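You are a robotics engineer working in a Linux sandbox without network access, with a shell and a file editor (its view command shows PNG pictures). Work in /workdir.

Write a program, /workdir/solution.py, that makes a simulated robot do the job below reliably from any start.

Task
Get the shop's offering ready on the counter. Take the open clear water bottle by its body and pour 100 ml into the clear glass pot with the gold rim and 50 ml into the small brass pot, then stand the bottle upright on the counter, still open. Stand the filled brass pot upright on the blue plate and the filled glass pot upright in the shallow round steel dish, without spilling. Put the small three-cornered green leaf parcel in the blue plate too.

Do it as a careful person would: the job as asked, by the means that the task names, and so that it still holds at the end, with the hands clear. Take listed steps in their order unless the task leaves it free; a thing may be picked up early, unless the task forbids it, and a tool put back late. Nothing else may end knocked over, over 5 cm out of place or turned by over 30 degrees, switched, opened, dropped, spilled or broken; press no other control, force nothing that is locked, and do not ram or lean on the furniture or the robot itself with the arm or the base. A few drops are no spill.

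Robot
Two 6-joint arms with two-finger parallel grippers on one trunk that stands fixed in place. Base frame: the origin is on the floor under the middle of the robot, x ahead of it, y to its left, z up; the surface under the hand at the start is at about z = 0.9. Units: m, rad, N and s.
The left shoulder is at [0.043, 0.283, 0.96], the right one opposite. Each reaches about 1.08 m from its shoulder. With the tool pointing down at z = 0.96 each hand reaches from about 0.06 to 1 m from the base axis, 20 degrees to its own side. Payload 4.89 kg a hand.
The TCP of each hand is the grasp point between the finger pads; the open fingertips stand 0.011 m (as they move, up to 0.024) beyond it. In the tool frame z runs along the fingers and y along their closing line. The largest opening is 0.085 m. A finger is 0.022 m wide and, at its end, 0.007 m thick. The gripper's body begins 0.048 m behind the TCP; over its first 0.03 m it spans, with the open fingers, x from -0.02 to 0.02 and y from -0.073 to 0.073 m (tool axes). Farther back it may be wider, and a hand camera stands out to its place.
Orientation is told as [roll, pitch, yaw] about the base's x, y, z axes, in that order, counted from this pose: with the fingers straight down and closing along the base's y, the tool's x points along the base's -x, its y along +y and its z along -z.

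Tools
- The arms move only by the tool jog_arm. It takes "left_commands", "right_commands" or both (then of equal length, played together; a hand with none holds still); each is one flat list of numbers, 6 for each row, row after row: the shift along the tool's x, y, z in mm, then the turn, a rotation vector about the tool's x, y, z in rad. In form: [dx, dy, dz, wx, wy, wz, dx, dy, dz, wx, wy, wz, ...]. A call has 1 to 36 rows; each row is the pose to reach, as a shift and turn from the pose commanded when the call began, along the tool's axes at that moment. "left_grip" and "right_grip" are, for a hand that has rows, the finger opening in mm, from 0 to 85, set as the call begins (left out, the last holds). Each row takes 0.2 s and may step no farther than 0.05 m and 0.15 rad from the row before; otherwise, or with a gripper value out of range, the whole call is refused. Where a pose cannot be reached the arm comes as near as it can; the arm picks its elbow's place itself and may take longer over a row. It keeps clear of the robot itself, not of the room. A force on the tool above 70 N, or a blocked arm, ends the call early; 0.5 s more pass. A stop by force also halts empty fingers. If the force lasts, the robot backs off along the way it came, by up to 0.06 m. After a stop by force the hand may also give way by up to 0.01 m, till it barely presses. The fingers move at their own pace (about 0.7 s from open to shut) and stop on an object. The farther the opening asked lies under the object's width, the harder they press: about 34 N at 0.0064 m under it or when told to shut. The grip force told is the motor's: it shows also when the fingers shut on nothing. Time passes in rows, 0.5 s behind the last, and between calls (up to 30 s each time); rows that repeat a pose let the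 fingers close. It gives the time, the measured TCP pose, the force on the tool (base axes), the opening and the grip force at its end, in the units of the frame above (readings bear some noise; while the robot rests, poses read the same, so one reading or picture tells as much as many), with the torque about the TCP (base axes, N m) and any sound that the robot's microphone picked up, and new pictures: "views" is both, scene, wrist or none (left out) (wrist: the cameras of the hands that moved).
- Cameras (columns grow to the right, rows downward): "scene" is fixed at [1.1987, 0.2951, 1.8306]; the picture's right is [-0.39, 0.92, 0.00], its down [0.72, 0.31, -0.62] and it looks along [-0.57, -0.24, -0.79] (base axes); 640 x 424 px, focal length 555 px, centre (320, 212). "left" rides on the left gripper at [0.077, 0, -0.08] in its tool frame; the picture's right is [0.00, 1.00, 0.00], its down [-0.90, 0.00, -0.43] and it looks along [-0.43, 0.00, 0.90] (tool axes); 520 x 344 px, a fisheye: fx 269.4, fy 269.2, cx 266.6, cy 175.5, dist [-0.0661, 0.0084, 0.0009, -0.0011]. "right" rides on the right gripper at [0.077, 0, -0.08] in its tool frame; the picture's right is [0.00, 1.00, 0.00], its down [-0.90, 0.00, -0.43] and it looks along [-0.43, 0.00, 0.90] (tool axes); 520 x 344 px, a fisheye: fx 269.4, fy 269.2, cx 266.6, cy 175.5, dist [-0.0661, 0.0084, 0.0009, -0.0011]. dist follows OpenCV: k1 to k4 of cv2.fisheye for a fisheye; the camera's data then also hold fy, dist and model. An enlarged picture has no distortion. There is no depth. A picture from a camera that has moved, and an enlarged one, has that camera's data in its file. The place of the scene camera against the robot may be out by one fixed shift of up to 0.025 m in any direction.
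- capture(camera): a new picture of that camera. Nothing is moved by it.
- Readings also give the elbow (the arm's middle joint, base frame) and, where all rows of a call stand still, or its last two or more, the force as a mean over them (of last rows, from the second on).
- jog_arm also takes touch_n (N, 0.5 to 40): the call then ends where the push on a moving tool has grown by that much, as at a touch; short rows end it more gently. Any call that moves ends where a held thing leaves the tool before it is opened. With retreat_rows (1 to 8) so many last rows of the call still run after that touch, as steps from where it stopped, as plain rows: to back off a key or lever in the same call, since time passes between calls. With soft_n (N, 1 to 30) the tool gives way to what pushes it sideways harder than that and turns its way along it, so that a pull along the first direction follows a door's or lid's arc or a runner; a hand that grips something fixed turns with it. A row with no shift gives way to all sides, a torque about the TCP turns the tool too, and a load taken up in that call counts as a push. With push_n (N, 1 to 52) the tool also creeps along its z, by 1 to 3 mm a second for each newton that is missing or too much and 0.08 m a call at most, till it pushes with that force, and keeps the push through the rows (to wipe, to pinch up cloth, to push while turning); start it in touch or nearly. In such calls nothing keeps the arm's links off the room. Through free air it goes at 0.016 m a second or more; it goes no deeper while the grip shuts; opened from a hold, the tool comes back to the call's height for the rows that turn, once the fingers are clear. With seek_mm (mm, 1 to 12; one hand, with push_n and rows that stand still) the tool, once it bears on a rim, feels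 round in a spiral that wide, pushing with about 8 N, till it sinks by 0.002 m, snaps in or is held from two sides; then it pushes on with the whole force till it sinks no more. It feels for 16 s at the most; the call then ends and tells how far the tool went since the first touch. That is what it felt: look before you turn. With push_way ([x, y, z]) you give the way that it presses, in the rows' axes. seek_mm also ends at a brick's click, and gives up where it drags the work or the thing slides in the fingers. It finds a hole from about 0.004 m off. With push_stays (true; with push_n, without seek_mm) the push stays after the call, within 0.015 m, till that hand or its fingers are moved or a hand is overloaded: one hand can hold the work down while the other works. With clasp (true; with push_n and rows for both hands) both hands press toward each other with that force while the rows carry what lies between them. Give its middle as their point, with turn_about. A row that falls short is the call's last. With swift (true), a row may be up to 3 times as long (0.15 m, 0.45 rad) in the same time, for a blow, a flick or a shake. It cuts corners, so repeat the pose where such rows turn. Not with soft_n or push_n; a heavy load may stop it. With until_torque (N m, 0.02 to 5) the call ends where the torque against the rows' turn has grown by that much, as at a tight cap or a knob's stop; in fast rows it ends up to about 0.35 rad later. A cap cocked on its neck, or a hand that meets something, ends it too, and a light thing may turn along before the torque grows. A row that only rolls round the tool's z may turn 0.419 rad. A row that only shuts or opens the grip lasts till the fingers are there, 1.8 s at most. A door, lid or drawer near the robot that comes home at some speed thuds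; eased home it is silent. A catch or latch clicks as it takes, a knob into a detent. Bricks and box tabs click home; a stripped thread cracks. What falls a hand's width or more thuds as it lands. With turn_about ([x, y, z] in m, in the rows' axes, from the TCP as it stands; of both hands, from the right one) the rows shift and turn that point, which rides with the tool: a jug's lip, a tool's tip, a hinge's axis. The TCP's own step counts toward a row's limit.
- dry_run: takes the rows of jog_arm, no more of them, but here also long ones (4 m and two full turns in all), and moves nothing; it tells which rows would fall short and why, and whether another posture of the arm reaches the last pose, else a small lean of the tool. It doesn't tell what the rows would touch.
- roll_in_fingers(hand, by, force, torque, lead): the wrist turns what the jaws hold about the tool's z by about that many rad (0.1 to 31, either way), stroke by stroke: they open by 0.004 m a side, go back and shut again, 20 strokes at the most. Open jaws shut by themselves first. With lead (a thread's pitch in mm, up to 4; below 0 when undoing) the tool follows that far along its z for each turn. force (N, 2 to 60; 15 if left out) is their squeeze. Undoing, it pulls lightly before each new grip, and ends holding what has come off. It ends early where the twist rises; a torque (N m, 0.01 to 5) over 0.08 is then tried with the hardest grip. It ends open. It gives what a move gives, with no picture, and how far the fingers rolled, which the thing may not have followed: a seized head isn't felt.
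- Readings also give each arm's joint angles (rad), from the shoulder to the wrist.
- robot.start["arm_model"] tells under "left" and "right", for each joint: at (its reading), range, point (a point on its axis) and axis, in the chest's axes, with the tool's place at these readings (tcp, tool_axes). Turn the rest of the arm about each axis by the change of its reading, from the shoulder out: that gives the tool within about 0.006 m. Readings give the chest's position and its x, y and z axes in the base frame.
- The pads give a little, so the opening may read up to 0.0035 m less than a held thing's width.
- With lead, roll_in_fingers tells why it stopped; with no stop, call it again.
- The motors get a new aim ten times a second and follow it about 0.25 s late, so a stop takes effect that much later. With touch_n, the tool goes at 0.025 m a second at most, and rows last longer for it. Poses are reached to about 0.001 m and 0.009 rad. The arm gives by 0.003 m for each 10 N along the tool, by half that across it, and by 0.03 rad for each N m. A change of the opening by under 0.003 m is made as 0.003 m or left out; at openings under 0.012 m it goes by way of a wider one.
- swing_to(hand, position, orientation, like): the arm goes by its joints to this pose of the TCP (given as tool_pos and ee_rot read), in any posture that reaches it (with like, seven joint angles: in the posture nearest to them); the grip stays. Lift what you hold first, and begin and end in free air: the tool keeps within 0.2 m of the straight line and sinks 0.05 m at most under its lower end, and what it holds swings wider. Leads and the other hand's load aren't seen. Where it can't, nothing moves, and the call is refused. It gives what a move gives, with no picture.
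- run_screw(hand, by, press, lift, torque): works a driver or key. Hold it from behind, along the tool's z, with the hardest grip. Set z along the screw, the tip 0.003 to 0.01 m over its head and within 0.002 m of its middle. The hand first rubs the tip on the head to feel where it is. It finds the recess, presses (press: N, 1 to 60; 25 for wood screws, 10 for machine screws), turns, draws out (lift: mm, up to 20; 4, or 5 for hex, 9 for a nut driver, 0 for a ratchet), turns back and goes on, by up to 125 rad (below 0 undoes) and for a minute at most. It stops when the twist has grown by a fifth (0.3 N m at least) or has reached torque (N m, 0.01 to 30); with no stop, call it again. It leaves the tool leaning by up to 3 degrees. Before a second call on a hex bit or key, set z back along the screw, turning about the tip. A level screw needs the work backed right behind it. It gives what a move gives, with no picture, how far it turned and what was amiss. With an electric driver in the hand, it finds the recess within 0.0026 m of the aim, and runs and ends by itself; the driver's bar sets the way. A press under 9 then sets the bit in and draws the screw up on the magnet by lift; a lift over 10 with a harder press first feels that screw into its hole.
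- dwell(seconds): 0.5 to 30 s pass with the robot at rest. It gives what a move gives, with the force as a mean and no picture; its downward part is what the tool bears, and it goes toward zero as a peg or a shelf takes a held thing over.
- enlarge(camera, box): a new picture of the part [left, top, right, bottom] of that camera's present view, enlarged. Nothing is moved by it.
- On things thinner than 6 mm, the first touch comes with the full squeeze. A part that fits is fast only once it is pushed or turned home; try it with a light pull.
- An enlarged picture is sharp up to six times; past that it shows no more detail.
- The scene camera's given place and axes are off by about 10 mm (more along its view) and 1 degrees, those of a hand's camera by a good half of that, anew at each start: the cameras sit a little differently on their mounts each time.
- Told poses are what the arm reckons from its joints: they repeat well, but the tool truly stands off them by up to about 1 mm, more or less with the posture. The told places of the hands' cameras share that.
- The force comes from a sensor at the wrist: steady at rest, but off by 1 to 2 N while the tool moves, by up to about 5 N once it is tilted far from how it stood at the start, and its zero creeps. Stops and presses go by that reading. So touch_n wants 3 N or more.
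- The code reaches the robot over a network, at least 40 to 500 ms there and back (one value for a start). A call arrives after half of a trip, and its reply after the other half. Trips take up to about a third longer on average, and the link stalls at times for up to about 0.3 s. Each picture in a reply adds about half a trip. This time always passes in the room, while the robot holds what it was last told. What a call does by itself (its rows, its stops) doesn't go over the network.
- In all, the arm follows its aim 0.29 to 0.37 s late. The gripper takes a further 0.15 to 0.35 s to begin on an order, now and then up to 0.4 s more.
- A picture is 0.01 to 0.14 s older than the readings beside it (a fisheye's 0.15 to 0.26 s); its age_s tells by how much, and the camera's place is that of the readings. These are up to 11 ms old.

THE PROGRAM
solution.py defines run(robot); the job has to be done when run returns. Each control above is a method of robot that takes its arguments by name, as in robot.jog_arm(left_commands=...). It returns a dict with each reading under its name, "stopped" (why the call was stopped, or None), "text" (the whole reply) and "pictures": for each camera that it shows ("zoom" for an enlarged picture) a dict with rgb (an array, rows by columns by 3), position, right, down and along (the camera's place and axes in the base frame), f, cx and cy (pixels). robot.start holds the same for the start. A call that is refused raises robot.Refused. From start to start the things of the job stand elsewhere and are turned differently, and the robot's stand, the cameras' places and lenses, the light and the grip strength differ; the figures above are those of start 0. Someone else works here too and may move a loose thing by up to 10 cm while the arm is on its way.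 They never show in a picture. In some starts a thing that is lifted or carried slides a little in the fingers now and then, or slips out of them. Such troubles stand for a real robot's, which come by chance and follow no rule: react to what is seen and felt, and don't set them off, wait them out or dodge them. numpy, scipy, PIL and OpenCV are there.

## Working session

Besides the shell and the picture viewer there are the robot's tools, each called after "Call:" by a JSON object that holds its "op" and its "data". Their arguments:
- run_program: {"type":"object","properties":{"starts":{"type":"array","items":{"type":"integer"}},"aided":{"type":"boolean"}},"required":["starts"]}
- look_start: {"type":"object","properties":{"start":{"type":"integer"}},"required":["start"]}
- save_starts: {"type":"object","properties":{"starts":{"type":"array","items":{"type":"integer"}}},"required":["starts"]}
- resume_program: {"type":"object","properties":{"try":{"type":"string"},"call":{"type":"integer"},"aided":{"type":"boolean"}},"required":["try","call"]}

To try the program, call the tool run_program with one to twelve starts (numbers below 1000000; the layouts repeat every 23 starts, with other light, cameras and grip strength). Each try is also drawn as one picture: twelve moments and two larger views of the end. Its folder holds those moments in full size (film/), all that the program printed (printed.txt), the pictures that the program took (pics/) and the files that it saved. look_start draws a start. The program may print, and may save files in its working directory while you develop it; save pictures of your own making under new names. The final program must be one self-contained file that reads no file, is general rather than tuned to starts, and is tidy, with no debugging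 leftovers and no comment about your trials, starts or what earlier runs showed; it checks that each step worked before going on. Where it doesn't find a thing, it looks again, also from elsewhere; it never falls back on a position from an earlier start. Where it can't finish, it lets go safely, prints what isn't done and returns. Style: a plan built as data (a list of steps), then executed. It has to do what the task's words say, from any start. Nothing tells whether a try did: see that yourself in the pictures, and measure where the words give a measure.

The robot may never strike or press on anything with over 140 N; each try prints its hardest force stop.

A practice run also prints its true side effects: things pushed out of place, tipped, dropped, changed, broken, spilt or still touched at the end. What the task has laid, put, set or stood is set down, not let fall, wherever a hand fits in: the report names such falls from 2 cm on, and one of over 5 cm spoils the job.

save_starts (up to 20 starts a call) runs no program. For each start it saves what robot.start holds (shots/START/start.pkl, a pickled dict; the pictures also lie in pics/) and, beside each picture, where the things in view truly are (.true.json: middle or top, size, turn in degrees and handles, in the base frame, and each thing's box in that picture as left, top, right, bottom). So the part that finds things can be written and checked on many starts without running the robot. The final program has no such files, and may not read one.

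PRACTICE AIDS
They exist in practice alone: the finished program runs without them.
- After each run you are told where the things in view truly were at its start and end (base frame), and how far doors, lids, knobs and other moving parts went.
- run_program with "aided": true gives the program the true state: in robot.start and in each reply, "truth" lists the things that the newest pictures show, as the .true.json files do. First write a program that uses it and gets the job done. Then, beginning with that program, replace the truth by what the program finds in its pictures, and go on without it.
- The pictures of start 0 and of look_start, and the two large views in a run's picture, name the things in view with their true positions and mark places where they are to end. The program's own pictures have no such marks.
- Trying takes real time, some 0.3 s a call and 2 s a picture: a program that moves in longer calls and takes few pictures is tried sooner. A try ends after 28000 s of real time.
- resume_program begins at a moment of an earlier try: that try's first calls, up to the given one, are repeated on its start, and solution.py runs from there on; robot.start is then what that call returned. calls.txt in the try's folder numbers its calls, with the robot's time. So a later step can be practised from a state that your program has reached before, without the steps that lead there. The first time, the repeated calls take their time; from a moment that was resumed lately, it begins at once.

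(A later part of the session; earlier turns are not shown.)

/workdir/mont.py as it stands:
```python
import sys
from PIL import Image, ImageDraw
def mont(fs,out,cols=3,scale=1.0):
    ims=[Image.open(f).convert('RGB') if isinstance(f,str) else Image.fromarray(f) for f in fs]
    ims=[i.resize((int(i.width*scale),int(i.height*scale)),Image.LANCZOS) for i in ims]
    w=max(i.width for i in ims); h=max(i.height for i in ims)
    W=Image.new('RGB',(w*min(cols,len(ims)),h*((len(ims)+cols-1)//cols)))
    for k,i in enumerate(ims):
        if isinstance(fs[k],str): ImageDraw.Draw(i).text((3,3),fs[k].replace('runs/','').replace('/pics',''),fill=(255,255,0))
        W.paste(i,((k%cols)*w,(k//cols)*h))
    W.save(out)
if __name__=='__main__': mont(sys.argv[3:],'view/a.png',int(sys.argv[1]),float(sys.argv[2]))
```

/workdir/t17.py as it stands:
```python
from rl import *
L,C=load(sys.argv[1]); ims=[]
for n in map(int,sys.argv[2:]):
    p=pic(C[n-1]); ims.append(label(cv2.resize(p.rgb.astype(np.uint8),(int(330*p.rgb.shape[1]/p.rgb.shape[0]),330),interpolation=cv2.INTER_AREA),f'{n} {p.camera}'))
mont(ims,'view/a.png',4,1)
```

```bash
cd /workdir; grep -E 'see (brass|glass) pot' runs/026_start1055/log.txt | head -40 | cut -c1-100 | tail -32; cat rl.py
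```

```text
  40.2   see glass pot scene q0.88 [0 0 0]  #40
  40.2   see brass pot left q0.88 [-1  2  0]  #41
  40.2   see brass pot right q0.98 [ 0 -1  0]  #42
  40.2   see brass pot scene q0.98 [0 0 0]  #43
  82.8   see glass pot right q0.98 [0 1 0]  #71
  82.8   see glass pot scene q0.99 [0 0 0]  #72
  82.8   see glass pot right q0.98 [0 1 0]  #73
  82.8   see brass pot right q0.94 [0 1 0]  #74
  94.7   see glass pot right q1.00 [ 0 -2  0]  #80
  94.7   see glass pot scene q1.00 [0 0 0]  #81
 104.6   see glass pot right q1.00 [ 0 -1  0]  #85
 104.6   see glass pot scene q1.00 [0 0 0]  #86
 118.4   see glass pot right q1.00 [ 0 -1  0]  #96
 147.7   see glass pot right q1.00 [ 0 -1  0]  #109
 173.2   see glass pot right q1.00 [ 0 -1  0]  #122
 190.1   see brass pot right q0.96 [ 0 -2  0]  #132
 190.1   see brass pot scene q0.90 [0 0 0]  #133
 190.1   see glass pot right q1.00 [ 0 -1  0]  #134
 190.1   see brass pot right q0.96 [ 0 -2  0]  #135
 200.8   see brass pot right q0.92 [ 1 -2  0]  #141
 200.8   see brass pot scene q1.00 [0 0 0]  #142
 206.4   see brass pot right q0.96 [ 1 -1  0]  #146
 206.4   see brass pot scene q0.94 [0 0 0]  #147
 219.8   see brass pot right q0.96 [ 1 -1  0]  #157
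 245.5   see brass pot right q0.96 [ 1 -1  0]  #170
 262.2   see brass pot right q0.96 [ 1 -1  0]  #180
 286.7   see brass pot right q0.96 [0 0 0]  #199
 286.7   see brass pot scene q0.94 [0 0 0]  #200
 301.8   see brass pot left q0.98 [-1  0  0]  #206
 301.8   see brass pot scene q0.77 [0 0 0]  #207
 341.0   see brass pot left q0.96 [-1  0  0]  #229
 341.0   see brass pot scene q0.73 [-3  1  0]  #230
from sol import *
import pickle, glob, sys
from mont import mont
def load(run):
    L=pickle.load(open(glob.glob(f'runs/{run}*/log.pkl')[0],'rb')); return L,[e for e in L if e[0]=='call']
def pic(call,mount=None):
    (k,d),=call[3]['pictures'].items(); cam=call[2]['camera']
    return Picture(cam,{**d,'rgb':cv2.imdecode(d['rgb'],1)[...,::-1].copy()},{cam:Pose(*mount) if mount else standing(np.zeros(3))})
def entries(L,kind):
    n=0
    for e in L:
        if e[0]=='call': n+=1; last=e
        elif e[0]==kind: yield n,last,e
def dots(im,px,col=(255,0,0)):
    for u,v in px: cv2.circle(im,(int(round(u*16)),int(round(v*16))),14,col,-1,cv2.LINE_AA,4)
def crop(p,im,c,r,size):
    u,v=p.project(c).astype(int); h=int(r*p.pixels_per_metre(c)); return cv2.resize(np.pad(im,((h,h),(h,h),(0,0)))[max(v,0):max(v,0)+2*h,max(u,0):max(u,0)+2*h],(size,size),interpolation=cv2.INTER_CUBIC)
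def label(im,s): cv2.putText(im,s,(3,14),0,0.45,(255,255,0),1); return im
```

```bash
cd /workdir; python t17.py 026_start1055 85 109 146 180 229 254 261 262
```

```text
(no output)
```

View /workdir/view/a.png

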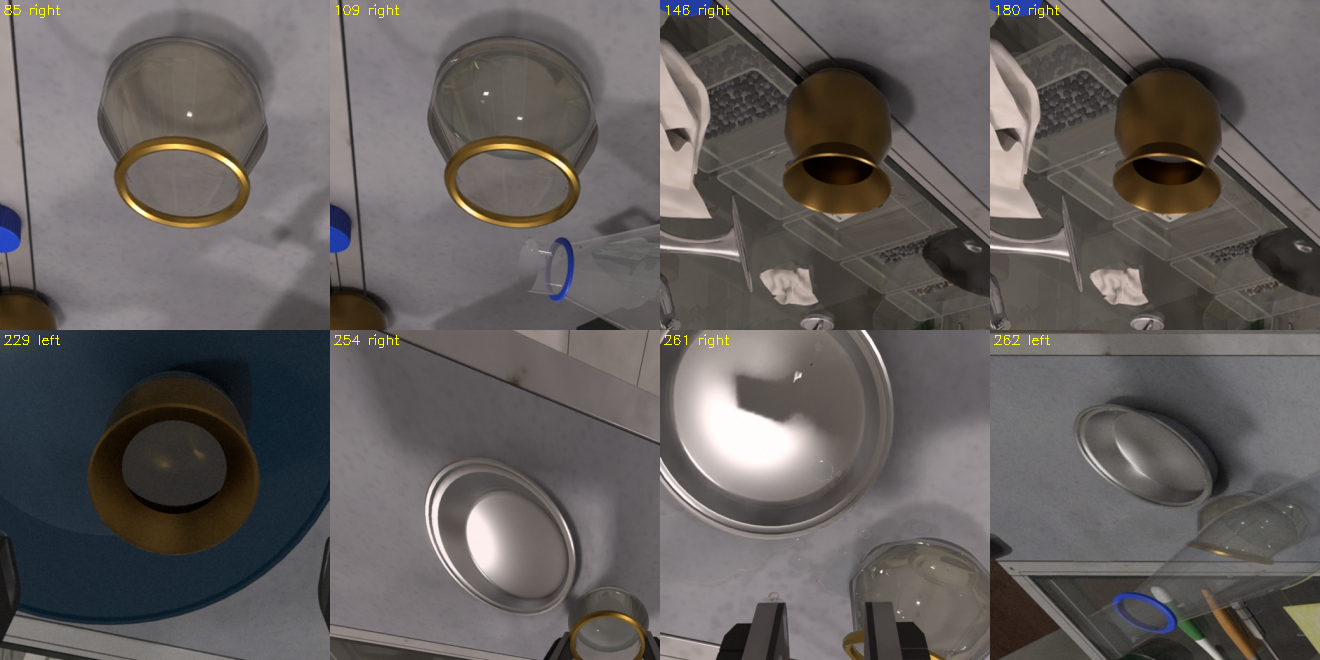

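```bash
cd /workdir; sed -i '1i\\' src/c_vision.py src/e_water.py; head -4 src/c_vision.py | cat -A | cut -c1-20; sh build.sh; awk 'length>100' sol.py | wc -l; python -m pyflakes sol.py 2>&1 | head; python -m pycodestyle --max-line-length=100 sol.py 2>&1 | head; cp -r src src_027; sh dev.sh
```

```text
$
$
# ------------------
# Pictures$
0
python3.13: No module named pyflakes
python3.13: No module named pycodestyle
```

Call:
{"op": "run_program", "data": {"starts": [1057,1058,1059,1060,1061,1062,1063,1064,1065,1066,1067,1068]}}

```text
start 1057: the program ran to its end; ended at 524 s after 337 calls; force stops 0; side effects: none; picture: runs/027_start1057/film.png
truly, at the start (base frame, m): water bottle middle [0.655, -0.033, 1.041], turned 92.0 degrees; glass pot middle [0.74, -0.212, 0.934], turned 137.0 degrees; brass pot middle [0.688, 0.115, 0.93], turned 74.0 degrees; counter top top [0.823, 0.1, 0.9], turned -90.0 degrees; blue plate middle [0.582, 0.431, 0.913], turned 14.0 degrees; parts dish middle [0.664, -0.401, 0.911], turned 28.0 degrees; leaf parcel middle [0.554, 0.184, 0.91], turned -89.0 degrees; bottle cap middle [0.77, 0.0, 0.908], turned -90.0 degrees
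truly, at the end (base frame, m): water bottle middle [0.629, -0.059, 1.041], turned 110.0 degrees; glass pot middle [0.664, -0.401, 0.938], turned 122.0 degrees; brass pot middle [0.583, 0.467, 0.934], turned 103.0 degrees; counter top top [0.823, 0.1, 0.9], turned -90.0 degrees; blue plate middle [0.582, 0.431, 0.913], turned 14.0 degrees; parts dish middle [0.664, -0.401, 0.911], turned 28.0 degrees; leaf parcel middle [0.563, 0.39, 0.916], turned -42.0 degrees
truly, parts that move: large silver reel bail turns from 0 (shut) to 118 (open) degrees: -0 at the start, -0 to -0 on the way, -0 at the end; large silver reel rotor turns from 0 (shut) to 360 (open) degrees: 0 at the start, 0 to 0 on the way, 0 at the end; small silver reel rotor turns from 0 (shut) to 360 (open) degrees: -0 at the start, -0 to -0 on the way, -0 at the end; small silver reel crank turns from 0 (shut) to 360 (open) degrees: -0 at the start, -0 to -0 on the way, -0 at the end; medium silver reel rotor turns from 0 (shut) to 360 (open) degrees: -0 at the start, -0 to -0 on the way, -0 at the end; medium silver reel bail turns from 0 (shut) to 118 (open) degrees: -0 at the start, -0 to -0 on the way, -0 at the end; medium silver reel crank turns from 0 (shut) to 360 (open) degrees: -0 at the start, -0 to -0 on the way, -0 at the end; small silver reel grip turns from 0 (shut) to 360 (open) degrees: 0 at the start, 0 to 0 on the way, 0 at the end
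Poured 101 ml into the glass pot
Poured 53 ml into the brass pot
The bottle holds 156 ml less than before
Done

start 1058: the program ran to its end; ended at 433 s after 316 calls; force stops 0; side effects: none; picture: runs/027_start1058/film.png
truly, at the start (base frame, m): water bottle middle [0.647, 0.05, 1.041], turned -74.0 degrees; glass pot middle [0.683, -0.223, 0.934], turned 20.0 degrees; brass pot middle [0.74, 0.186, 0.93], turned 148.0 degrees; counter top top [0.823, 0.051, 0.9], turned -90.0 degrees; blue plate middle [0.714, 0.422, 0.913], turned -95.0 degrees; parts dish middle [0.668, -0.387, 0.911], turned -117.0 degrees; leaf parcel middle [0.533, 0.242, 0.91], turned 128.0 degrees; bottle cap middle [0.77, -0.05, 0.908], turned -90.0 degrees
truly, at the end (base frame, m): water bottle middle [0.653, -0.011, 1.041], turned -68.0 degrees; glass pot middle [0.667, -0.388, 0.938], turned 4.0 degrees; brass pot middle [0.732, 0.452, 0.934], turned 162.0 degrees; counter top top [0.823, 0.051, 0.9], turned -90.0 degrees; blue plate middle [0.714, 0.422, 0.913], turned -95.0 degrees; parts dish middle [0.668, -0.387, 0.911], turned -117.0 degrees; leaf parcel middle [0.701, 0.395, 0.917], turned -147.0 degrees
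truly, parts that move: large silver reel bail turns from 0 (shut) to 118 (open) degrees: -0 at the start, -0 to -0 on the way, -0 at the end; large silver reel rotor turns from 0 (shut) to 360 (open) degrees: 0 at the start, 0 to 0 on the way, 0 at the end; medium silver reel rotor turns from 0 (shut) to 360 (open) degrees: -0 at the start, -0 to -0 on the way, -0 at the end; small silver reel rotor turns from 0 (shut) to 360 (open) degrees: -0 at the start, -0 to -0 on the way, -0 at the end; small silver reel bail turns from 0 (shut) to 118 (open) degrees: -0 at the start, -0 to -0 on the way, -0 at the end; small silver reel crank turns from 0 (shut) to 360 (open) degrees: -0 at the start, -0 to -0 on the way, -0 at the end; bronze reel bail turns from 0 (shut) to 118 (open) degrees: -0 at the start, -0 to -0 on the way, -0 at the end; medium silver reel crank turns from 0 (shut) to 360 (open) degrees: -0 at the start, -0 to -0 on the way, -0 at the end
Poured 99 ml into the glass pot
Poured 51 ml into the brass pot
The bottle holds 149 ml less than before
Done

start 1059: the program ran to its end; ended at 405 s after 315 calls; force stops 0; side effects: none; picture: runs/027_start1059/film.png
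truly, at the start (base frame, m): water bottle middle [0.494, -0.121, 1.041], turned 88.0 degrees; glass pot middle [0.491, -0.231, 0.934], turned -35.0 degrees; brass pot middle [0.599, 0.112, 0.93], turned 82.0 degrees; counter top top [0.773, 0.0, 0.9], turned -90.0 degrees; blue plate middle [0.62, 0.364, 0.913], turned -163.0 degrees; parts dish middle [0.607, -0.424, 0.911], turned 74.0 degrees; leaf parcel middle [0.706, 0.122, 0.91], turned 8.0 degrees
truly, at the end (base frame, m): water bottle middle [0.652, -0.133, 1.041], turned 145.0 degrees; glass pot middle [0.607, -0.423, 0.938], turned -65.0 degrees; brass pot middle [0.603, 0.397, 0.934], turned 106.0 degrees; counter top top [0.773, 0.0, 0.9], turned -90.0 degrees; blue plate middle [0.62, 0.364, 0.913], turned -163.0 degrees; parts dish middle [0.607, -0.424, 0.911], turned 74.0 degrees; leaf parcel middle [0.623, 0.321, 0.915], turned -13.0 degrees
truly, parts that move: bronze reel bail turns from 0 (shut) to 118 (open) degrees: -0 at the start, -0 to -0 on the way, -0 at the end; bronze reel rotor turns from 0 (shut) to 360 (open) degrees: -0 at the start, -0 to -0 on the way, -0 at the end; small silver reel bail turns from 0 (shut) to 118 (open) degrees: -0 at the start, -0 to -0 on the way, -0 at the end; small silver reel rotor turns from 0 (shut) to 360 (open) degrees: -0 at the start, -0 to -0 on the way, -0 at the end; large silver reel bail turns from 0 (shut) to 118 (open) degrees: -0 at the start, -0 to -0 on the way, -0 at the end; large silver reel rotor turns from 0 (shut) to 360 (open) degrees: 0 at the start, 0 to 0 on the way, 0 at the end; medium silver reel rotor turns from 0 (shut) to 360 (open) degrees: -0 at the start, -0 to -0 on the way, -0 at the end; medium silver reel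 crank turns from 0 (shut) to 360 (open) degrees: -0 at the start, -0 to -0 on the way, -0 at the end
Poured 103 ml into the glass pot
Poured 48 ml into the brass pot
The bottle holds 155 ml less than before
Done

start 1060: the program ran to its end; ended at 431 s after 348 calls; force stops 0; side effects: none; picture: runs/027_start1060/film.png
truly, at the start (base frame, m): water bottle middle [0.543, -0.002, 1.041], turned 173.0 degrees; glass pot middle [0.533, -0.242, 0.934], turned -41.0 degrees; brass pot middle [0.753, 0.095, 0.93], turned 36.0 degrees; counter top top [0.773, 0.0, 0.9], turned -90.0 degrees; blue plate middle [0.559, 0.374, 0.913], turned 3.0 degrees; parts dish middle [0.623, -0.421, 0.911], turned 71.0 degrees; leaf parcel middle [0.459, 0.134, 0.91], turned -122.0 degrees
truly, at the end (base frame, m): water bottle middle [0.582, -0.034, 1.041], turned -170.0 degrees; glass pot middle [0.622, -0.42, 0.938], turned -55.0 degrees; brass pot middle [0.577, 0.405, 0.934], turned 36.0 degrees; counter top top [0.773, 0.0, 0.9], turned -90.0 degrees; blue plate middle [0.559, 0.374, 0.913], turned 3.0 degrees; parts dish middle [0.623, -0.421, 0.911], turned 71.0 degrees; leaf parcel middle [0.538, 0.34, 0.914], turned -55.0 degrees
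truly, parts that move: bronze reel bail turns from 0 (shut) to 118 (open) degrees: -0 at the start, -0 to -0 on the way, -0 at the end; bronze reel rotor turns from 0 (shut) to 360 (open) degrees: -0 at the start, -0 to -0 on the way, -0 at the end; small silver reel bail turns from 0 (shut) to 118 (open) degrees: -0 at the start, -0 to -0 on the way, -0 at the end; large silver reel bail turns from 0 (shut) to 118 (open) degrees: -0 at the start, -0 to -0 on the way, -0 at the end; medium silver reel rotor turns from 0 (shut) to 360 (open) degrees: -0 at the start, -0 to -0 on the way, -0 at the end; small silver reel rotor turns from 0 (shut) to 360 (open) degrees: -0 at the start, -0 to -0 on the way, -0 at the end; small silver reel crank turns from 0 (shut) to 360 (open) degrees: -0 at the start, -0 to -0 on the way, -0 at the end; small silver reel grip turns from 0 (shut) to 360 (open) degrees: 0 at the start, 0 to 0 on the way, 0 at the end
Poured 99 ml into the glass pot
Poured 53 ml into the brass pot
The bottle holds 153 ml less than before
Done

start 1061: the program ran to its end; ended at 392 s after 313 calls; force stops 0; side effects: none; picture: runs/027_start1061/film.png
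truly, at the start (base frame, m): water bottle middle [0.552, -0.114, 1.041], turned -130.0 degrees; glass pot middle [0.632, -0.298, 0.934], turned -61.0 degrees; brass pot middle [0.495, 0.079, 0.93], turned -51.0 degrees; counter top top [0.823, 0.05, 0.9], turned -90.0 degrees; blue plate middle [0.573, 0.516, 0.913], turned 94.0 degrees; parts dish middle [0.632, -0.461, 0.911], turned 49.0 degrees; leaf parcel middle [0.751, 0.199, 0.91], turned -77.0 degrees
truly, at the end (base frame, m): water bottle middle [0.676, -0.037, 1.041], turned -69.0 degrees; glass pot middle [0.631, -0.461, 0.938], turned -77.0 degrees; brass pot middle [0.556, 0.547, 0.934], turned 10.0 degrees; counter top top [0.823, 0.05, 0.9], turned -90.0 degrees; blue plate middle [0.573, 0.516, 0.913], turned 94.0 degrees; parts dish middle [0.632, -0.461, 0.911], turned 49.0 degrees; leaf parcel middle [0.577, 0.473, 0.915], turned -15.0 degrees
truly, parts that move: large silver reel bail turns from 0 (shut) to 118 (open) degrees: -0 at the start, -0 to -0 on the way, -0 at the end; large silver reel rotor turns from 0 (shut) to 360 (open) degrees: 0 at the start, 0 to 0 on the way, 0 at the end; small silver reel rotor turns from 0 (shut) to 360 (open) degrees: -0 at the start, -0 to -0 on the way, -0 at the end; small silver reel crank turns from 0 (shut) to 360 (open) degrees: -0 at the start, -0 to -0 on the way, -0 at the end; bronze reel rotor turns from 0 (shut) to 360 (open) degrees: -0 at the start, -0 to -0 on the way, -0 at the end; bronze reel bail turns from 0 (shut) to 118 (open) degrees: -0 at the start, -0 to -0 on the way, -0 at the end; bronze reel grip turns from 0 (shut) to 360 (open) degrees: 0 at the start, 0 to 0 on the way, 0 at the end; small silver reel grip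 turns from 0 (shut) to 360 (open) degrees: 0 at the start, 0 to 0 on the way, 0 at the end
Poured 98 ml into the glass pot
Poured 48 ml into the brass pot
The bottle holds 145 ml less than before
Done

start 1062: the program ran to its end; ended at 435 s after 339 calls; force stops 0; side effects: none; picture: runs/027_start1062/film.png
truly, at the start (base frame, m): water bottle middle [0.626, -0.056, 1.041], turned -102.0 degrees; glass pot middle [0.619, -0.241, 0.934], turned -140.0 degrees; brass pot middle [0.682, 0.168, 0.93], turned -157.0 degrees; counter top top [0.823, 0.05, 0.9], turned -90.0 degrees; blue plate middle [0.611, 0.571, 0.913], turned 66.0 degrees; parts dish middle [0.635, -0.52, 0.911], turned -58.0 degrees; leaf parcel middle [0.502, 0.282, 0.91], turned 131.0 degrees
truly, at the end (base frame, m): water bottle middle [0.605, -0.034, 1.041], turned -72.0 degrees; glass pot middle [0.634, -0.52, 0.938], turned -169.0 degrees; brass pot middle [0.628, 0.6, 0.934], turned -127.0 degrees; counter top top [0.823, 0.05, 0.9], turned -90.0 degrees; blue plate middle [0.611, 0.571, 0.913], turned 66.0 degrees; parts dish middle [0.635, -0.52, 0.911], turned -58.0 degrees; leaf parcel middle [0.597, 0.542, 0.917], turned -147.0 degrees
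truly, parts that move: large silver reel bail turns from 0 (shut) to 118 (open) degrees: -0 at the start, -0 to -0 on the way, -0 at the end; large silver reel rotor turns from 0 (shut) to 360 (open) degrees: 0 at the start, 0 to 0 on the way, 0 at the end; bronze reel bail turns from 0 (shut) to 118 (open) degrees: -0 at the start, -0 to -0 on the way, -0 at the end; bronze reel rotor turns from 0 (shut) to 360 (open) degrees: -0 at the start, -0 to -0 on the way, -0 at the end; medium silver reel rotor turns from 0 (shut) to 360 (open) degrees: -0 at the start, -0 to -0 on the way, -0 at the end; medium silver reel crank turns from 0 (shut) to 360 (open) degrees: -0 at the start, -0 to -0 on the way, -0 at the end; small silver reel rotor turns from 0 (shut) to 360 (open) degrees: -0 at the start, -0 to -0 on the way, -0 at the end; small silver reel crank turns from 0 (shut) to 360 (open) degrees: -0 at the start, -0 to -0 on the way, -0 at the end
Poured 100 ml into the glass pot
Poured 53 ml into the brass pot
The bottle holds 154 ml less than before
Done

start 1063: the program ran to its end; ended at 412 s after 353 calls; force stops 0; side effects: none; picture: runs/027_start1063/film.png
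truly, at the start (base frame, m): water bottle middle [0.562, -0.026, 1.041], turned 93.0 degrees; glass pot middle [0.596, -0.141, 0.934], turned -150.0 degrees; brass pot middle [0.684, 0.163, 0.93], turned -9.0 degrees; counter top top [0.823, 0.1, 0.9], turned -90.0 degrees; blue plate middle [0.662, 0.4, 0.913], turned 116.0 degrees; parts dish middle [0.64, -0.316, 0.911], turned 167.0 degrees; leaf parcel middle [0.552, 0.106, 0.91], turned -143.0 degrees
truly, at the end (base frame, m): water bottle middle [0.723, -0.058, 1.041], turned 77.0 degrees; glass pot middle [0.64, -0.316, 0.938], turned -165.0 degrees; brass pot middle [0.662, 0.437, 0.934], turned 6.0 degrees; counter top top [0.823, 0.1, 0.9], turned -90.0 degrees; blue plate middle [0.662, 0.4, 0.913], turned 116.0 degrees; parts dish middle [0.64, -0.316, 0.911], turned 167.0 degrees; leaf parcel middle [0.643, 0.368, 0.917], turned -134.0 degrees
truly, parts that move: large silver reel bail turns from 0 (shut) to 118 (open) degrees: -0 at the start, -0 to -0 on the way, -0 at the end; large silver reel rotor turns from 0 (shut) to 360 (open) degrees: 0 at the start, 0 to 0 on the way, 0 at the end; medium silver reel rotor turns from 0 (shut) to 360 (open) degrees: -0 at the start, -0 to -0 on the way, -0 at the end; small silver reel rotor turns from 0 (shut) to 360 (open) degrees: -0 at the start, -0 to -0 on the way, -0 at the end; medium silver reel crank turns from 0 (shut) to 360 (open) degrees: -0 at the start, -0 to -0 on the way, -0 at the end; medium silver reel bail turns from 0 (shut) to 118 (open) degrees: -0 at the start, -0 to -0 on the way, -0 at the end; small silver reel bail turns from 0 (shut) to 118 (open) degrees: -0 at the start, -0 to -0 on the way, -0 at the end; small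 silver reel grip turns from 0 (shut) to 360 (open) degrees: 0 at the start, 0 to 0 on the way, 0 at the end
Poured 100 ml into the glass pot
Poured 54 ml into the brass pot
The bottle holds 153 ml less than before
put the parcel in the plate: the fingers did not get the parcel
Done

start 1064: the program ran to its end; ended at 320 s after 316 calls; force stops 0; side effects: none; picture: runs/027_start1064/film.png
truly, at the start (base frame, m): water bottle middle [0.682, -0.088, 1.041], turned -32.0 degrees; glass pot middle [0.686, -0.226, 0.934], turned 160.0 degrees; brass pot middle [0.651, 0.077, 0.93], turned 113.0 degrees; counter top top [0.823, 0.05, 0.9], turned -90.0 degrees; blue plate middle [0.681, 0.415, 0.913], turned 119.0 degrees; parts dish middle [0.619, -0.575, 0.911], turned 106.0 degrees; leaf parcel middle [0.507, 0.161, 0.91], turned -82.0 degrees
truly, at the end (base frame, m): water bottle middle [0.628, -0.083, 1.041], turned 15.0 degrees; glass pot middle [0.618, -0.574, 0.938], turned 131.0 degrees; brass pot middle [0.7, 0.447, 0.934], turned 143.0 degrees; counter top top [0.823, 0.05, 0.9], turned -90.0 degrees; blue plate middle [0.681, 0.415, 0.913], turned 119.0 degrees; parts dish middle [0.619, -0.575, 0.911], turned 106.0 degrees; leaf parcel middle [0.646, 0.389, 0.916], turned -73.0 degrees
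truly, parts that move: large silver reel bail turns from 0 (shut) to 118 (open) degrees: -0 at the start, -0 to -0 on the way, -0 at the end; large silver reel rotor turns from 0 (shut) to 360 (open) degrees: 0 at the start, 0 to 0 on the way, 0 at the end; medium silver reel rotor turns from 0 (shut) to 360 (open) degrees: -0 at the start, -0 to -0 on the way, -0 at the end; medium silver reel crank turns from 0 (shut) to 360 (open) degrees: -0 at the start, -0 to -0 on the way, -0 at the end; small silver reel rotor turns from 0 (shut) to 360 (open) degrees: -0 at the start, -0 to -0 on the way, -0 at the end; small silver reel crank turns from 0 (shut) to 360 (open) degrees: -0 at the start, -0 to -0 on the way, -0 at the end; small silver reel bail turns from 0 (shut) to 118 (open) degrees: -0 at the start, -0 to -0 on the way, -0 at the end; small silver reel grip turns from 0 (shut) to 360 (open) degrees: 0 at the start, 0 to 0 on the way, 0 at the end
Poured 99 ml into the glass pot
Poured 52 ml into the brass pot
The bottle holds 149 ml less than before
Done

start 1065: the program ran to its end; ended at 342 s after 325 calls; force stops 0; side effects: none; picture: runs/027_start1065/film.png
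truly, at the start (base frame, m): water bottle middle [0.614, -0.035, 1.041], turned 31.0 degrees; glass pot middle [0.643, -0.185, 0.934], turned 12.0 degrees; brass pot middle [0.757, 0.189, 0.93], turned 174.0 degrees; counter top top [0.823, 0.05, 0.9], turned -90.0 degrees; blue plate middle [0.6, 0.567, 0.913], turned -119.0 degrees; parts dish middle [0.582, -0.383, 0.911], turned -22.0 degrees; leaf parcel middle [0.595, 0.354, 0.91], turned 17.0 degrees
truly, at the end (base frame, m): water bottle middle [0.605, 0.035, 1.041], turned 43.0 degrees; glass pot middle [0.582, -0.384, 0.938], turned -1.0 degrees; brass pot middle [0.598, 0.604, 0.934], turned -171.0 degrees; counter top top [0.823, 0.05, 0.9], turned -90.0 degrees; blue plate middle [0.6, 0.567, 0.913], turned -119.0 degrees; parts dish middle [0.582, -0.383, 0.911], turned -22.0 degrees; leaf parcel middle [0.6, 0.527, 0.914], turned -25.0 degrees
truly, parts that move: large silver reel bail turns from 0 (shut) to 118 (open) degrees: -0 at the start, -0 to -0 on the way, -0 at the end; medium silver reel rotor turns from 0 (shut) to 360 (open) degrees: -0 at the start, -0 to -0 on the way, -0 at the end; large silver reel rotor turns from 0 (shut) to 360 (open) degrees: 0 at the start, 0 to 0 on the way, 0 at the end; small silver reel rotor turns from 0 (shut) to 360 (open) degrees: -0 at the start, -0 to -0 on the way, -0 at the end; medium silver reel crank turns from 0 (shut) to 360 (open) degrees: -0 at the start, -0 to -0 on the way, -0 at the end; small silver reel crank turns from 0 (shut) to 360 (open) degrees: -0 at the start, -0 to -0 on the way, -0 at the end; small silver reel bail turns from 0 (shut) to 118 (open) degrees: -0 at the start, -0 to -0 on the way, -0 at the end; bronze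 reel rotor turns from 0 (shut) to 360 (open) degrees: -0 at the start, -0 to -0 on the way, -0 at the end
Poured 101 ml into the glass pot
Poured 50 ml into the brass pot
The bottle holds 156 ml less than before
Done

start 1066: the program ran to its end; ended at 431 s after 320 calls; force stops 0; side effects: none; picture: runs/027_start1066/film.png
truly, at the start (base frame, m): water bottle middle [0.51, -0.036, 1.041], turned 40.0 degrees; glass pot middle [0.48, -0.206, 0.934], turned -166.0 degrees; brass pot middle [0.671, 0.139, 0.93], turned 135.0 degrees; counter top top [0.773, 0.05, 0.9], turned -90.0 degrees; blue plate middle [0.544, 0.408, 0.913], turned 137.0 degrees; parts dish middle [0.611, -0.238, 0.911], turned 1.0 degrees; leaf parcel middle [0.468, 0.112, 0.91], turned -76.0 degrees
truly, at the end (base frame, m): water bottle middle [0.628, -0.059, 1.041], turned -5.0 degrees; glass pot middle [0.611, -0.239, 0.938], turned 178.0 degrees; brass pot middle [0.545, 0.445, 0.934], turned 165.0 degrees; counter top top [0.773, 0.05, 0.9], turned -90.0 degrees; blue plate middle [0.544, 0.408, 0.913], turned 137.0 degrees; parts dish middle [0.611, -0.238, 0.911], turned 1.0 degrees; leaf parcel middle [0.527, 0.37, 0.915], turned -43.0 degrees
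truly, parts that move: small silver reel rotor turns from 0 (shut) to 360 (open) degrees: -0 at the start, -0 to -0 on the way, -0 at the end; bronze reel bail turns from 0 (shut) to 118 (open) degrees: -0 at the start, -0 to -0 on the way, -0 at the end; large silver reel bail turns from 0 (shut) to 118 (open) degrees: -0 at the start, -0 to -0 on the way, -0 at the end; large silver reel rotor turns from 0 (shut) to 360 (open) degrees: 0 at the start, 0 to 0 on the way, 0 at the end; medium silver reel rotor turns from 0 (shut) to 360 (open) degrees: -0 at the start, -0 to -0 on the way, -0 at the end; medium silver reel crank turns from 0 (shut) to 360 (open) degrees: -0 at the start, -0 to -0 on the way, -0 at the end; medium silver reel bail turns from 0 (shut) to 118 (open) degrees: -0 at the start, -0 to -0 on the way, -0 at the end; small silver reel bail turns from 0 (shut) to 118 (open) degrees: -0 at the start, -0 to -0 on the way, -0 at the end
Poured 99 ml into the glass pot
Poured 50 ml into the brass pot
The bottle holds 148 ml less than before
Done

start 1067: the program ran to its end; ended at 379 s after 331 calls; force stops 0; side effects: none; picture: runs/027_start1067/film.png
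truly, at the start (base frame, m): water bottle middle [0.699, 0.015, 1.041], turned 23.0 degrees; glass pot middle [0.701, -0.126, 0.934], turned -38.0 degrees; brass pot middle [0.549, 0.032, 0.93], turned -117.0 degrees; counter top top [0.873, 0.1, 0.9], turned -90.0 degrees; blue plate middle [0.618, 0.628, 0.913], turned 114.0 degrees; parts dish middle [0.593, -0.445, 0.911], turned 0.0 degrees; leaf parcel middle [0.65, 0.22, 0.91], turned -32.0 degrees
truly, at the end (base frame, m): water bottle middle [0.772, 0.135, 1.041], turned 84.0 degrees; glass pot middle [0.595, -0.45, 0.938], turned -68.0 degrees; brass pot middle [0.619, 0.666, 0.934], turned -43.0 degrees; counter top top [0.873, 0.1, 0.9], turned -90.0 degrees; blue plate middle [0.618, 0.628, 0.913], turned 114.0 degrees; parts dish middle [0.593, -0.445, 0.911], turned 0.0 degrees; leaf parcel middle [0.598, 0.59, 0.915], turned -44.0 degrees
truly, parts that move: large silver reel bail turns from 0 (shut) to 118 (open) degrees: -0 at the start, -0 to -0 on the way, -0 at the end; large silver reel rotor turns from 0 (shut) to 360 (open) degrees: 0 at the start, 0 to 0 on the way, 0 at the end; medium silver reel rotor turns from 0 (shut) to 360 (open) degrees: -0 at the start, -0 to -0 on the way, -0 at the end; medium silver reel bail turns from 0 (shut) to 118 (open) degrees: -0 at the start, -0 to -0 on the way, -0 at the end; medium silver reel crank turns from 0 (shut) to 360 (open) degrees: -0 at the start, -0 to -0 on the way, -0 at the end; small silver reel rotor turns from 0 (shut) to 360 (open) degrees: -0 at the start, -0 to -0 on the way, -0 at the end; bronze reel rotor turns from 0 (shut) to 360 (open) degrees: -0 at the start, -0 to -0 on the way, -0 at the end; bronze reel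 bail turns from 0 (shut) to 118 (open) degrees: -0 at the start, -0 to -0 on the way, -0 at the end
Poured 98 ml into the glass pot
Poured 49 ml into the brass pot
The bottle holds 142 ml less than before
put the parcel in the plate: the parcel has slipped out of the fingers
Done

start 1068: the program ran to its end; ended at 474 s after 322 calls; force stops 0; side effects: none; picture: runs/027_start1068/film.png
truly, at the start (base frame, m): water bottle middle [0.618, -0.071, 1.041], turned -150.0 degrees; glass pot middle [0.685, -0.242, 0.934], turned 156.0 degrees; brass pot middle [0.47, 0.004, 0.93], turned -132.0 degrees; counter top top [0.773, 0.101, 0.9], turned -90.0 degrees; blue plate middle [0.566, 0.622, 0.913], turned 160.0 degrees; parts dish middle [0.532, -0.448, 0.911], turned -85.0 degrees; leaf parcel middle [0.435, 0.141, 0.91], turned -93.0 degrees
truly, at the end (base frame, m): water bottle middle [0.677, 0.087, 1.041], turned -132.0 degrees; glass pot middle [0.532, -0.45, 0.938], turned 141.0 degrees; brass pot middle [0.565, 0.658, 0.934], turned -57.0 degrees; counter top top [0.773, 0.101, 0.9], turned -90.0 degrees; blue plate middle [0.566, 0.622, 0.913], turned 160.0 degrees; parts dish middle [0.532, -0.448, 0.911], turned -85.0 degrees; leaf parcel middle [0.545, 0.583, 0.916], turned -45.0 degrees
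truly, parts that move: small silver reel rotor turns from 0 (shut) to 360 (open) degrees: -0 at the start, -0 to -0 on the way, -0 at the end; large silver reel bail turns from 0 (shut) to 118 (open) degrees: -0 at the start, -0 to -0 on the way, -0 at the end; large silver reel rotor turns from 0 (shut) to 360 (open) degrees: 0 at the start, 0 to 0 on the way, 0 at the end; medium silver reel rotor turns from 0 (shut) to 360 (open) degrees: -0 at the start, -0 to -0 on the way, -0 at the end; small silver reel grip turns from 0 (shut) to 360 (open) degrees: 0 at the start, 0 to 0 on the way, 0 at the end; small silver reel bail turns from 0 (shut) to 118 (open) degrees: -0 at the start, -0 to -0 on the way, -0 at the end; bronze reel rotor turns from 0 (shut) to 360 (open) degrees: -0 at the start, -0 to -0 on the way, -0 at the end; bronze reel bail turns from 0 (shut) to 118 (open) degrees: -0 at the start, -0 to -0 on the way, -0 at the end
Poured 104 ml into the glass pot
Poured 50 ml into the brass pot
The bottle holds 153 ml less than before
Done
```

```bash
cd /workdir; for s in 1063 1067; do echo == $s; sed -n '/STEP stand the glass/,$p' runs/027_start$s/log.txt | cut -c1-150 | head -90; done; grep -h -E 'ALIGNED|REAL' runs/027*/log.txt | cut -c1-150; grep -c MOVED runs/027*/log.txt
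```

```text
== 1063
 283.6 STEP stand the glass pot in the dish
 283.6   see glass pot right q0.96 [0 0 0]  #243
 283.6   see glass pot scene q1.00 [0 0 0]  #244
 283.6   see dish right q0.76 [-1 -1  0]  #245
 283.6   see dish scene q0.80 [-1  0  0]  #246
 283.6   route left [0.4  0.42 1.3 ] (3, np.float64(1.3))
 290.2   route right [ 0.6  -0.14  1.02] (3, np.float64(1.3))
 295.9   see glass pot right q1.00 [0 0 0]  #252
 295.9   see glass pot left q0.86 [ 0 -1  0]  #253
 304.1   lower False [ 0.5965 -0.1401  0.9696]
 308.3 SEIZED right glass pot 0.0625 41.9
 308.3   see dish right q0.85 [-1  0  0]  #258
 308.3   see parcel right q0.88 [0 1 0]  #259
 308.3   see bottle scene q1.00 [0 0 0]  #260
 308.3   route right [ 0.61 -0.2   0.98] (3, np.float64(0.98))
 314.2   lower True [ 0.6124 -0.2013  0.973 ]
 314.2 LANDED glass pot slide 3.0
 314.2   see dish right q0.76 [ 1 -3  0]  #264
 314.2   see dish scene q0.73 [0 2 0]  #265
 314.2   route right [ 0.64 -0.32  1.01] (3, np.float64(1.012))
 321.1   lower True [ 0.6411 -0.3159  0.9768]
 321.1 LANDED glass pot slide -0.2
 321.1   see dish right q0.61 [0 0 0]  #269
 321.1   see dish scene q0.52 [0 1 0] GLIMPSE #270
 321.1   see dish left q0.56 [ 0 -1  0]  #271
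 326.1   see glass pot right q1.00 [-1  0  0]  #274
 326.1   see glass pot scene q0.97 [-1  0  0]  #275
 326.1   see dish right q0.68 [0 1 0]  #276
 326.1   see dish scene q0.65 [-3  1  0]  #277
 326.1 STEP put the parcel in the plate
 326.1   see parcel left q1.00 [0 0 0]  #278
 326.1   see plate left q0.96 [1 1 0]  #279
 326.1   see plate scene q0.94 [ 0 -1  0]  #280
 326.1   route right [ 0.4  -0.42  1.3 ] (3, np.float64(1.3))
 333.4   route left [0.54 0.1  0.98] (3, np.float64(1.3))
 340.0   see parcel left q0.79 [0 1 0]  #286
 340.0   see parcel right q0.95 [ 0 -1  0]  #287
 348.6   lower False [0.5452 0.1015 0.9256]
 351.2 PRINT put the parcel in the plate: the fingers did not get the parcel
 355.0   see parcel left q0.16 [ -3 -10  -6] REJECT #293
 355.0   see parcel right q0.54 [-21 -56   0] GLIMPSE #294
 355.0 UNSEEN parcel
 355.0   see parcel left q1.00 [-4  6  0]  #298
 355.0   see parcel right q0.97 [-4  6  0]  #299
 355.0   see parcel scene q0.62 [-4  6  0]  #300
 355.0 SEARCH ['parcel'] missing []
 355.0   see plate scene q0.94 [ 0 -1  0]  #301
 360.5   route left [0.53 0.05 0.98] (3, np.float64(0.995))
 364.4   see parcel left q0.79 [1 1 0]  #306
 364.4   see parcel right q0.96 [0 0 0]  #307
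 372.9   lower False [0.5269 0.0533 0.9254]
 376.5 SEIZED left parcel 0.0385 36.4
 376.5   see plate scene q0.94 [ 0 -1  0]  #312
 376.5   see bottle scene q0.99 [0 0 0]  #313
 376.5   see brass pot scene q0.67 [-1  1  0]  #314
 376.5   route left [0.6  0.24 0.94] (3, np.float64(0.944))
 381.4   see plate scene q0.88 [ 0 -1  0]  #317
 381.4   see plate right q0.50 [-2 -2  0]  #318
 381.4   route left [0.64 0.36 0.97] (3, np.float64(0.968))
 387.5   lower True [0.6375 0.357  0.9483]
 387.5 LANDED parcel slide 19.3
 387.5   see plate scene q0.85 [ 0 -1  0]  #322
 387.5   see plate left q0.58 [0 0 0]  #323
 391.9   see parcel left q0.78 [-1  5  0]  #326
 391.9   see parcel right q0.46 [ 2 13  0] GLIMPSE #327
 391.9   see parcel scene q0.80 [-2 17  0]  #328
 391.9   see plate left q0.79 [0 0 0]  #329
 391.9   see plate scene q0.88 [ 1 -2  0]  #330
 391.9 STEP clear the hands and check the offering
 391.9   route left [0.4  0.42 1.3 ] (3, np.float64(1.3))
 399.2   see brass pot left q0.77 [2 0 0]  #334
 399.2   see brass pot scene q0.77 [ 0 -1  0]  #335
 399.2   see plate left q0.96 [1 0 0]  #336
 399.2   see plate scene q0.94 [ 1 -2  0]  #337
 402.9   see glass pot right q1.00 [1 0 0]  #340
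 402.9   see glass pot scene q0.99 [0 0 0]  #341
 402.9   see dish right q0.65 [-1  0  0]  #342
 402.9   see dish scene q0.71 [0 2 0]  #343
 406.9   see parcel left q0.71 [ 3 -5  0]  #346
 406.9   see parcel scene q0.79 [-4  7  0]  #347
 406.9   see plate left q0.96 [1 0 0]  #348
 406.9   see plate scene q0.94 [ 1 -3  0]  #349
 406.9   see bottle left q0.59 [ 1 -3  0] GLIMPSE #350
 406.9   see bottle scene q1.00 [0 0 0]  #351
 411.7 PRINT Done
 411.7 REAL 1527 CPU 42 PICS 208
== 1067
 254.5 STEP stand the glass pot in the dish
 254.5   see glass pot scene q0.94 [0 0 0]  #226
 254.5   see glass pot right q0.28 [ 6  5 -7] REJECT #227
 254.5   see dish right q0.70 [-1  0  0]  #228
 254.5   see dish scene q0.63 [0 0 0]  #229
 254.5   route left [0.4  0.42 1.3 ] (3, np.float64(1.3))
 260.3   route right [ 0.7  -0.13  1.03] (3, np.float64(1.299))
 266.5   see glass pot right q1.00 [ 0 -1  0]  #235
 266.5   see glass pot scene q0.96 [0 0 0]  #236
 274.4   lower False [ 0.7013 -0.1252  0.9707]
 278.6 SEIZED right glass pot 0.0636 21.6
 278.6   see dish scene q0.58 [ 2 -1  0]  #241
 278.6   see cap scene q1.00 [0 0 0]  #242
 278.6   route right [ 0.63 -0.33  0.98] (3, np.float64(0.98))
 284.6   lower True [ 0.6314 -0.3323  0.9731]
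 284.6 LANDED glass pot slide 3.1
 284.6   see dish right q0.76 [ 2 -6  0]  #246
 284.6   see dish scene q0.39 [ 2 -2  0] GLIMPSE #247
 284.6   route right [ 0.6  -0.45  1.01] (3, np.float64(1.012))
 291.4   lower True [ 0.5956 -0.4502  0.9769]
 291.4 LANDED glass pot slide -0.2
 291.4   see dish right q0.63 [-3  6  0]  #251
 291.4   see dish scene q0.52 [-1  6  0]  #252
 295.8   see glass pot right q0.99 [0 1 0]  #255
 295.8   see glass pot scene q0.91 [-1 -1  0]  #256
 295.8   see dish right q0.67 [ 0 -1  0]  #257
 295.8   see dish scene q0.54 [1 0 0]  #258
 295.8 STEP put the parcel in the plate
 295.8   see parcel left q0.88 [0 0 0]  #259
 295.8   see parcel scene q1.00 [0 0 0]  #260
 295.8   see plate scene q1.00 [0 0 0]  #261
 295.8   see plate left q0.92 [ 0 -1  0]  #262
 295.8   route right [ 0.4  -0.42  1.3 ] (3, np.float64(1.3))
 301.6   route left [0.66 0.22 0.98] (3, np.float64(1.3))
 308.0   see parcel left q0.96 [0 0 0]  #268
 308.0   see parcel right q0.99 [0 0 0]  #269
 316.2   lower False [0.6577 0.217  0.925 ]
 320.3 STOP stopped in row 4 (left hand): the held thing left the tool; the commanded pose is now the measured one
 321.9 PRINT put the parcel in the plate: the parcel has slipped out of the fingers
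 326.2   see parcel left q0.99 [4 9 0]  #277
 326.2   see parcel right q0.99 [4 9 0]  #278
 326.2   see plate scene q1.00 [0 0 0]  #279
 329.3   route left [0.66 0.23 0.98] (3, np.float64(1.012))
 333.1   see parcel left q0.96 [0 0 0]  #284
 333.1   see parcel right q0.97 [0 0 0]  #285
 341.4   lower False [0.6616 0.2251 0.9254]
 345.9 SEIZED left parcel 0.0384 21.4
 345.9   see plate scene q1.00 [0 0 0]  #290
 345.9   see bottle right q0.40 [ 787  992 -378] REJECT #291
 345.9   see bottle scene q0.97 [0 0 0]  #292
 345.9   see brass pot scene q0.77 [0 0 0]  #293
 345.9   route left [0.64 0.45 0.94] (3, np.float64(0.944))
 351.2   see plate scene q1.00 [0 0 0]  #296
 351.2   see plate left q0.42 [0 1 0] GLIMPSE #297
 351.2   route left [0.6  0.58 0.97] (3, np.float64(0.968))
 357.0   lower True [0.605  0.5817 0.9421]
 357.0 LANDED parcel slide 13.1
 357.0   see plate scene q0.90 [1 0 0]  #301
 357.0   see plate left q0.71 [1 0 0]  #302
 361.4   see parcel left q0.93 [-1  3  0]  #305
 361.4   see parcel scene q0.83 [-2  2  0]  #306
 361.4   see plate left q0.94 [1 0 0]  #307
 361.4   see plate scene q0.94 [1 0 0]  #308
 361.4 STEP clear the hands and check the offering
 361.4   route left [0.4  0.42 1.3 ] (3, np.float64(1.3))
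 367.7   see brass pot left q0.94 [1 0 0]  #312
 367.7   see brass pot scene q0.79 [0 0 0]  #313
 367.7   see plate scene q1.00 [1 0 0]  #314
 367.7   see plate left q0.85 [0 0 0]  #315
 370.9   see glass pot right q0.99 [1 0 0]  #318
 370.9   see glass pot scene q0.93 [-1 -1  0]  #319
 370.9   see dish right q0.59 [0 0 0]  #320
 370.9   see dish scene q0.54 [0 1 0]  #321
 374.5   see parcel left q0.85 [0 1 0]  #324
 374.5   see parcel scene q0.82 [ 0 -1  0]  #325
 374.5   see plate scene q1.00 [0 0 0]  #326
 374.5   see plate left q0.85 [0 0 0]  #327
 374.5   see bottle right q0.45 [ 754  942 -360] REJECT #328
 374.5   see bottle scene q0.97 [0 0 0]  #329
 378.7 PRINT Done
 378.7 REAL 1434 CPU 38 PICS 189
   9.5 ALIGNED [-9.6 11.4 11.2 -0.1 -0.3 -0.1] misses [0.3 0.4 0.4 0.4 0.6 0.4 0.5] max 0.7
 523.9 REAL 1572 CPU 39 PICS 201
   8.8 ALIGNED [ 7.9  7.9  4.   0.9 -0.1  0.1] misses [0.8 0.4 0.3 0.7 0.6 0.3 0.6] max 0.8
 433.1 REAL 1461 CPU 35 PICS 187
   8.1 ALIGNED [-1.  14.4 18.8  0.4  0.3 -0.4] misses [1.1 0.3 0.9 1.  1.8 0.7] max 1.8
 405.0 REAL 1427 CPU 35 PICS 176
   8.4 ALIGNED [11.4 12.1 -0.2  0.5  1.1 -0.2] misses [1.2 0.9 0.5 1.1 1.4 0.3 0.4] max 1.4
 430.5 REAL 1559 CPU 41 PICS 203
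   8.4 ALIGNED [ 2.6  5.9  3.8 -0.4 -0.5 -0.1] misses [0.9 0.8 0.7 1.6 0.6 1.2] max 1.6
 391.4 REAL 1298 CPU 34 PICS 179
   8.4 ALIGNED [-3.1  3.7 14.2 -1.7 -0.8 -0.1] misses [1.5 0.4 1.2 0.6 0.5 0.4] max 1.5
 435.4 REAL 1608 CPU 37 PICS 198
   7.6 ALIGNED [ 0.2 12.1 10.5 -0.5  0.3 -0. ] misses [0.3 0.6 0.4 0.4 0.7 0.7 0.5] max 0.7
 411.7 REAL 1527 CPU 42 PICS 208
   7.1 ALIGNED [-2.9  8.5  8.1 -0.4  0.5 -0.7] misses [0.2 0.6 0.4 1.2 1.1 1.  0.4] max 1.2
 319.7 REAL 1391 CPU 35 PICS 187
   7.9 ALIGNED [-6.5 35.6  0.7 -0.1 -0.4  0.2] misses [0.6 1.  1.2 0.4 0.9 1.1 0.1] max 1.2
 342.0 REAL 1433 CPU 36 PICS 195
   8.8 ALIGNED [-3.4  4.4 23.3  0.4 -0.5  0.4] misses [0.2 0.4 0.3 0.6 1.6 0.4 0.6] max 1.6
 431.2 REAL 1439 CPU 36 PICS 190
   8.6 ALIGNED [-4.6 -0.7  4.4  0.1  0.1 -0.1] misses [0.1 0.4 0.2 0.3 0.3 0.4 0.1] max 0.4
 378.7 REAL 1434 CPU 38 PICS 189
   9.6 ALIGNED [ 6.5 13.2 -1.1 -0.5  1.   0.5] misses [0.1 0.3 0.3 0.2 0.3 0.8 0.3] max 0.9
 473.5 REAL 1543 CPU 36 PICS 184
runs/027_start1057/log.txt:0
runs/027_start1058/log.txt:0
runs/027_start1059/log.txt:0
runs/027_start1060/log.txt:0
runs/027_start1061/log.txt:0
runs/027_start1062/log.txt:0
runs/027_start1063/log.txt:0
runs/027_start1064/log.txt:0
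runs/027_start1065/log.txt:1
runs/027_start1066/log.txt:0
runs/027_start1067/log.txt:0
runs/027_start1068/log.txt:0
```

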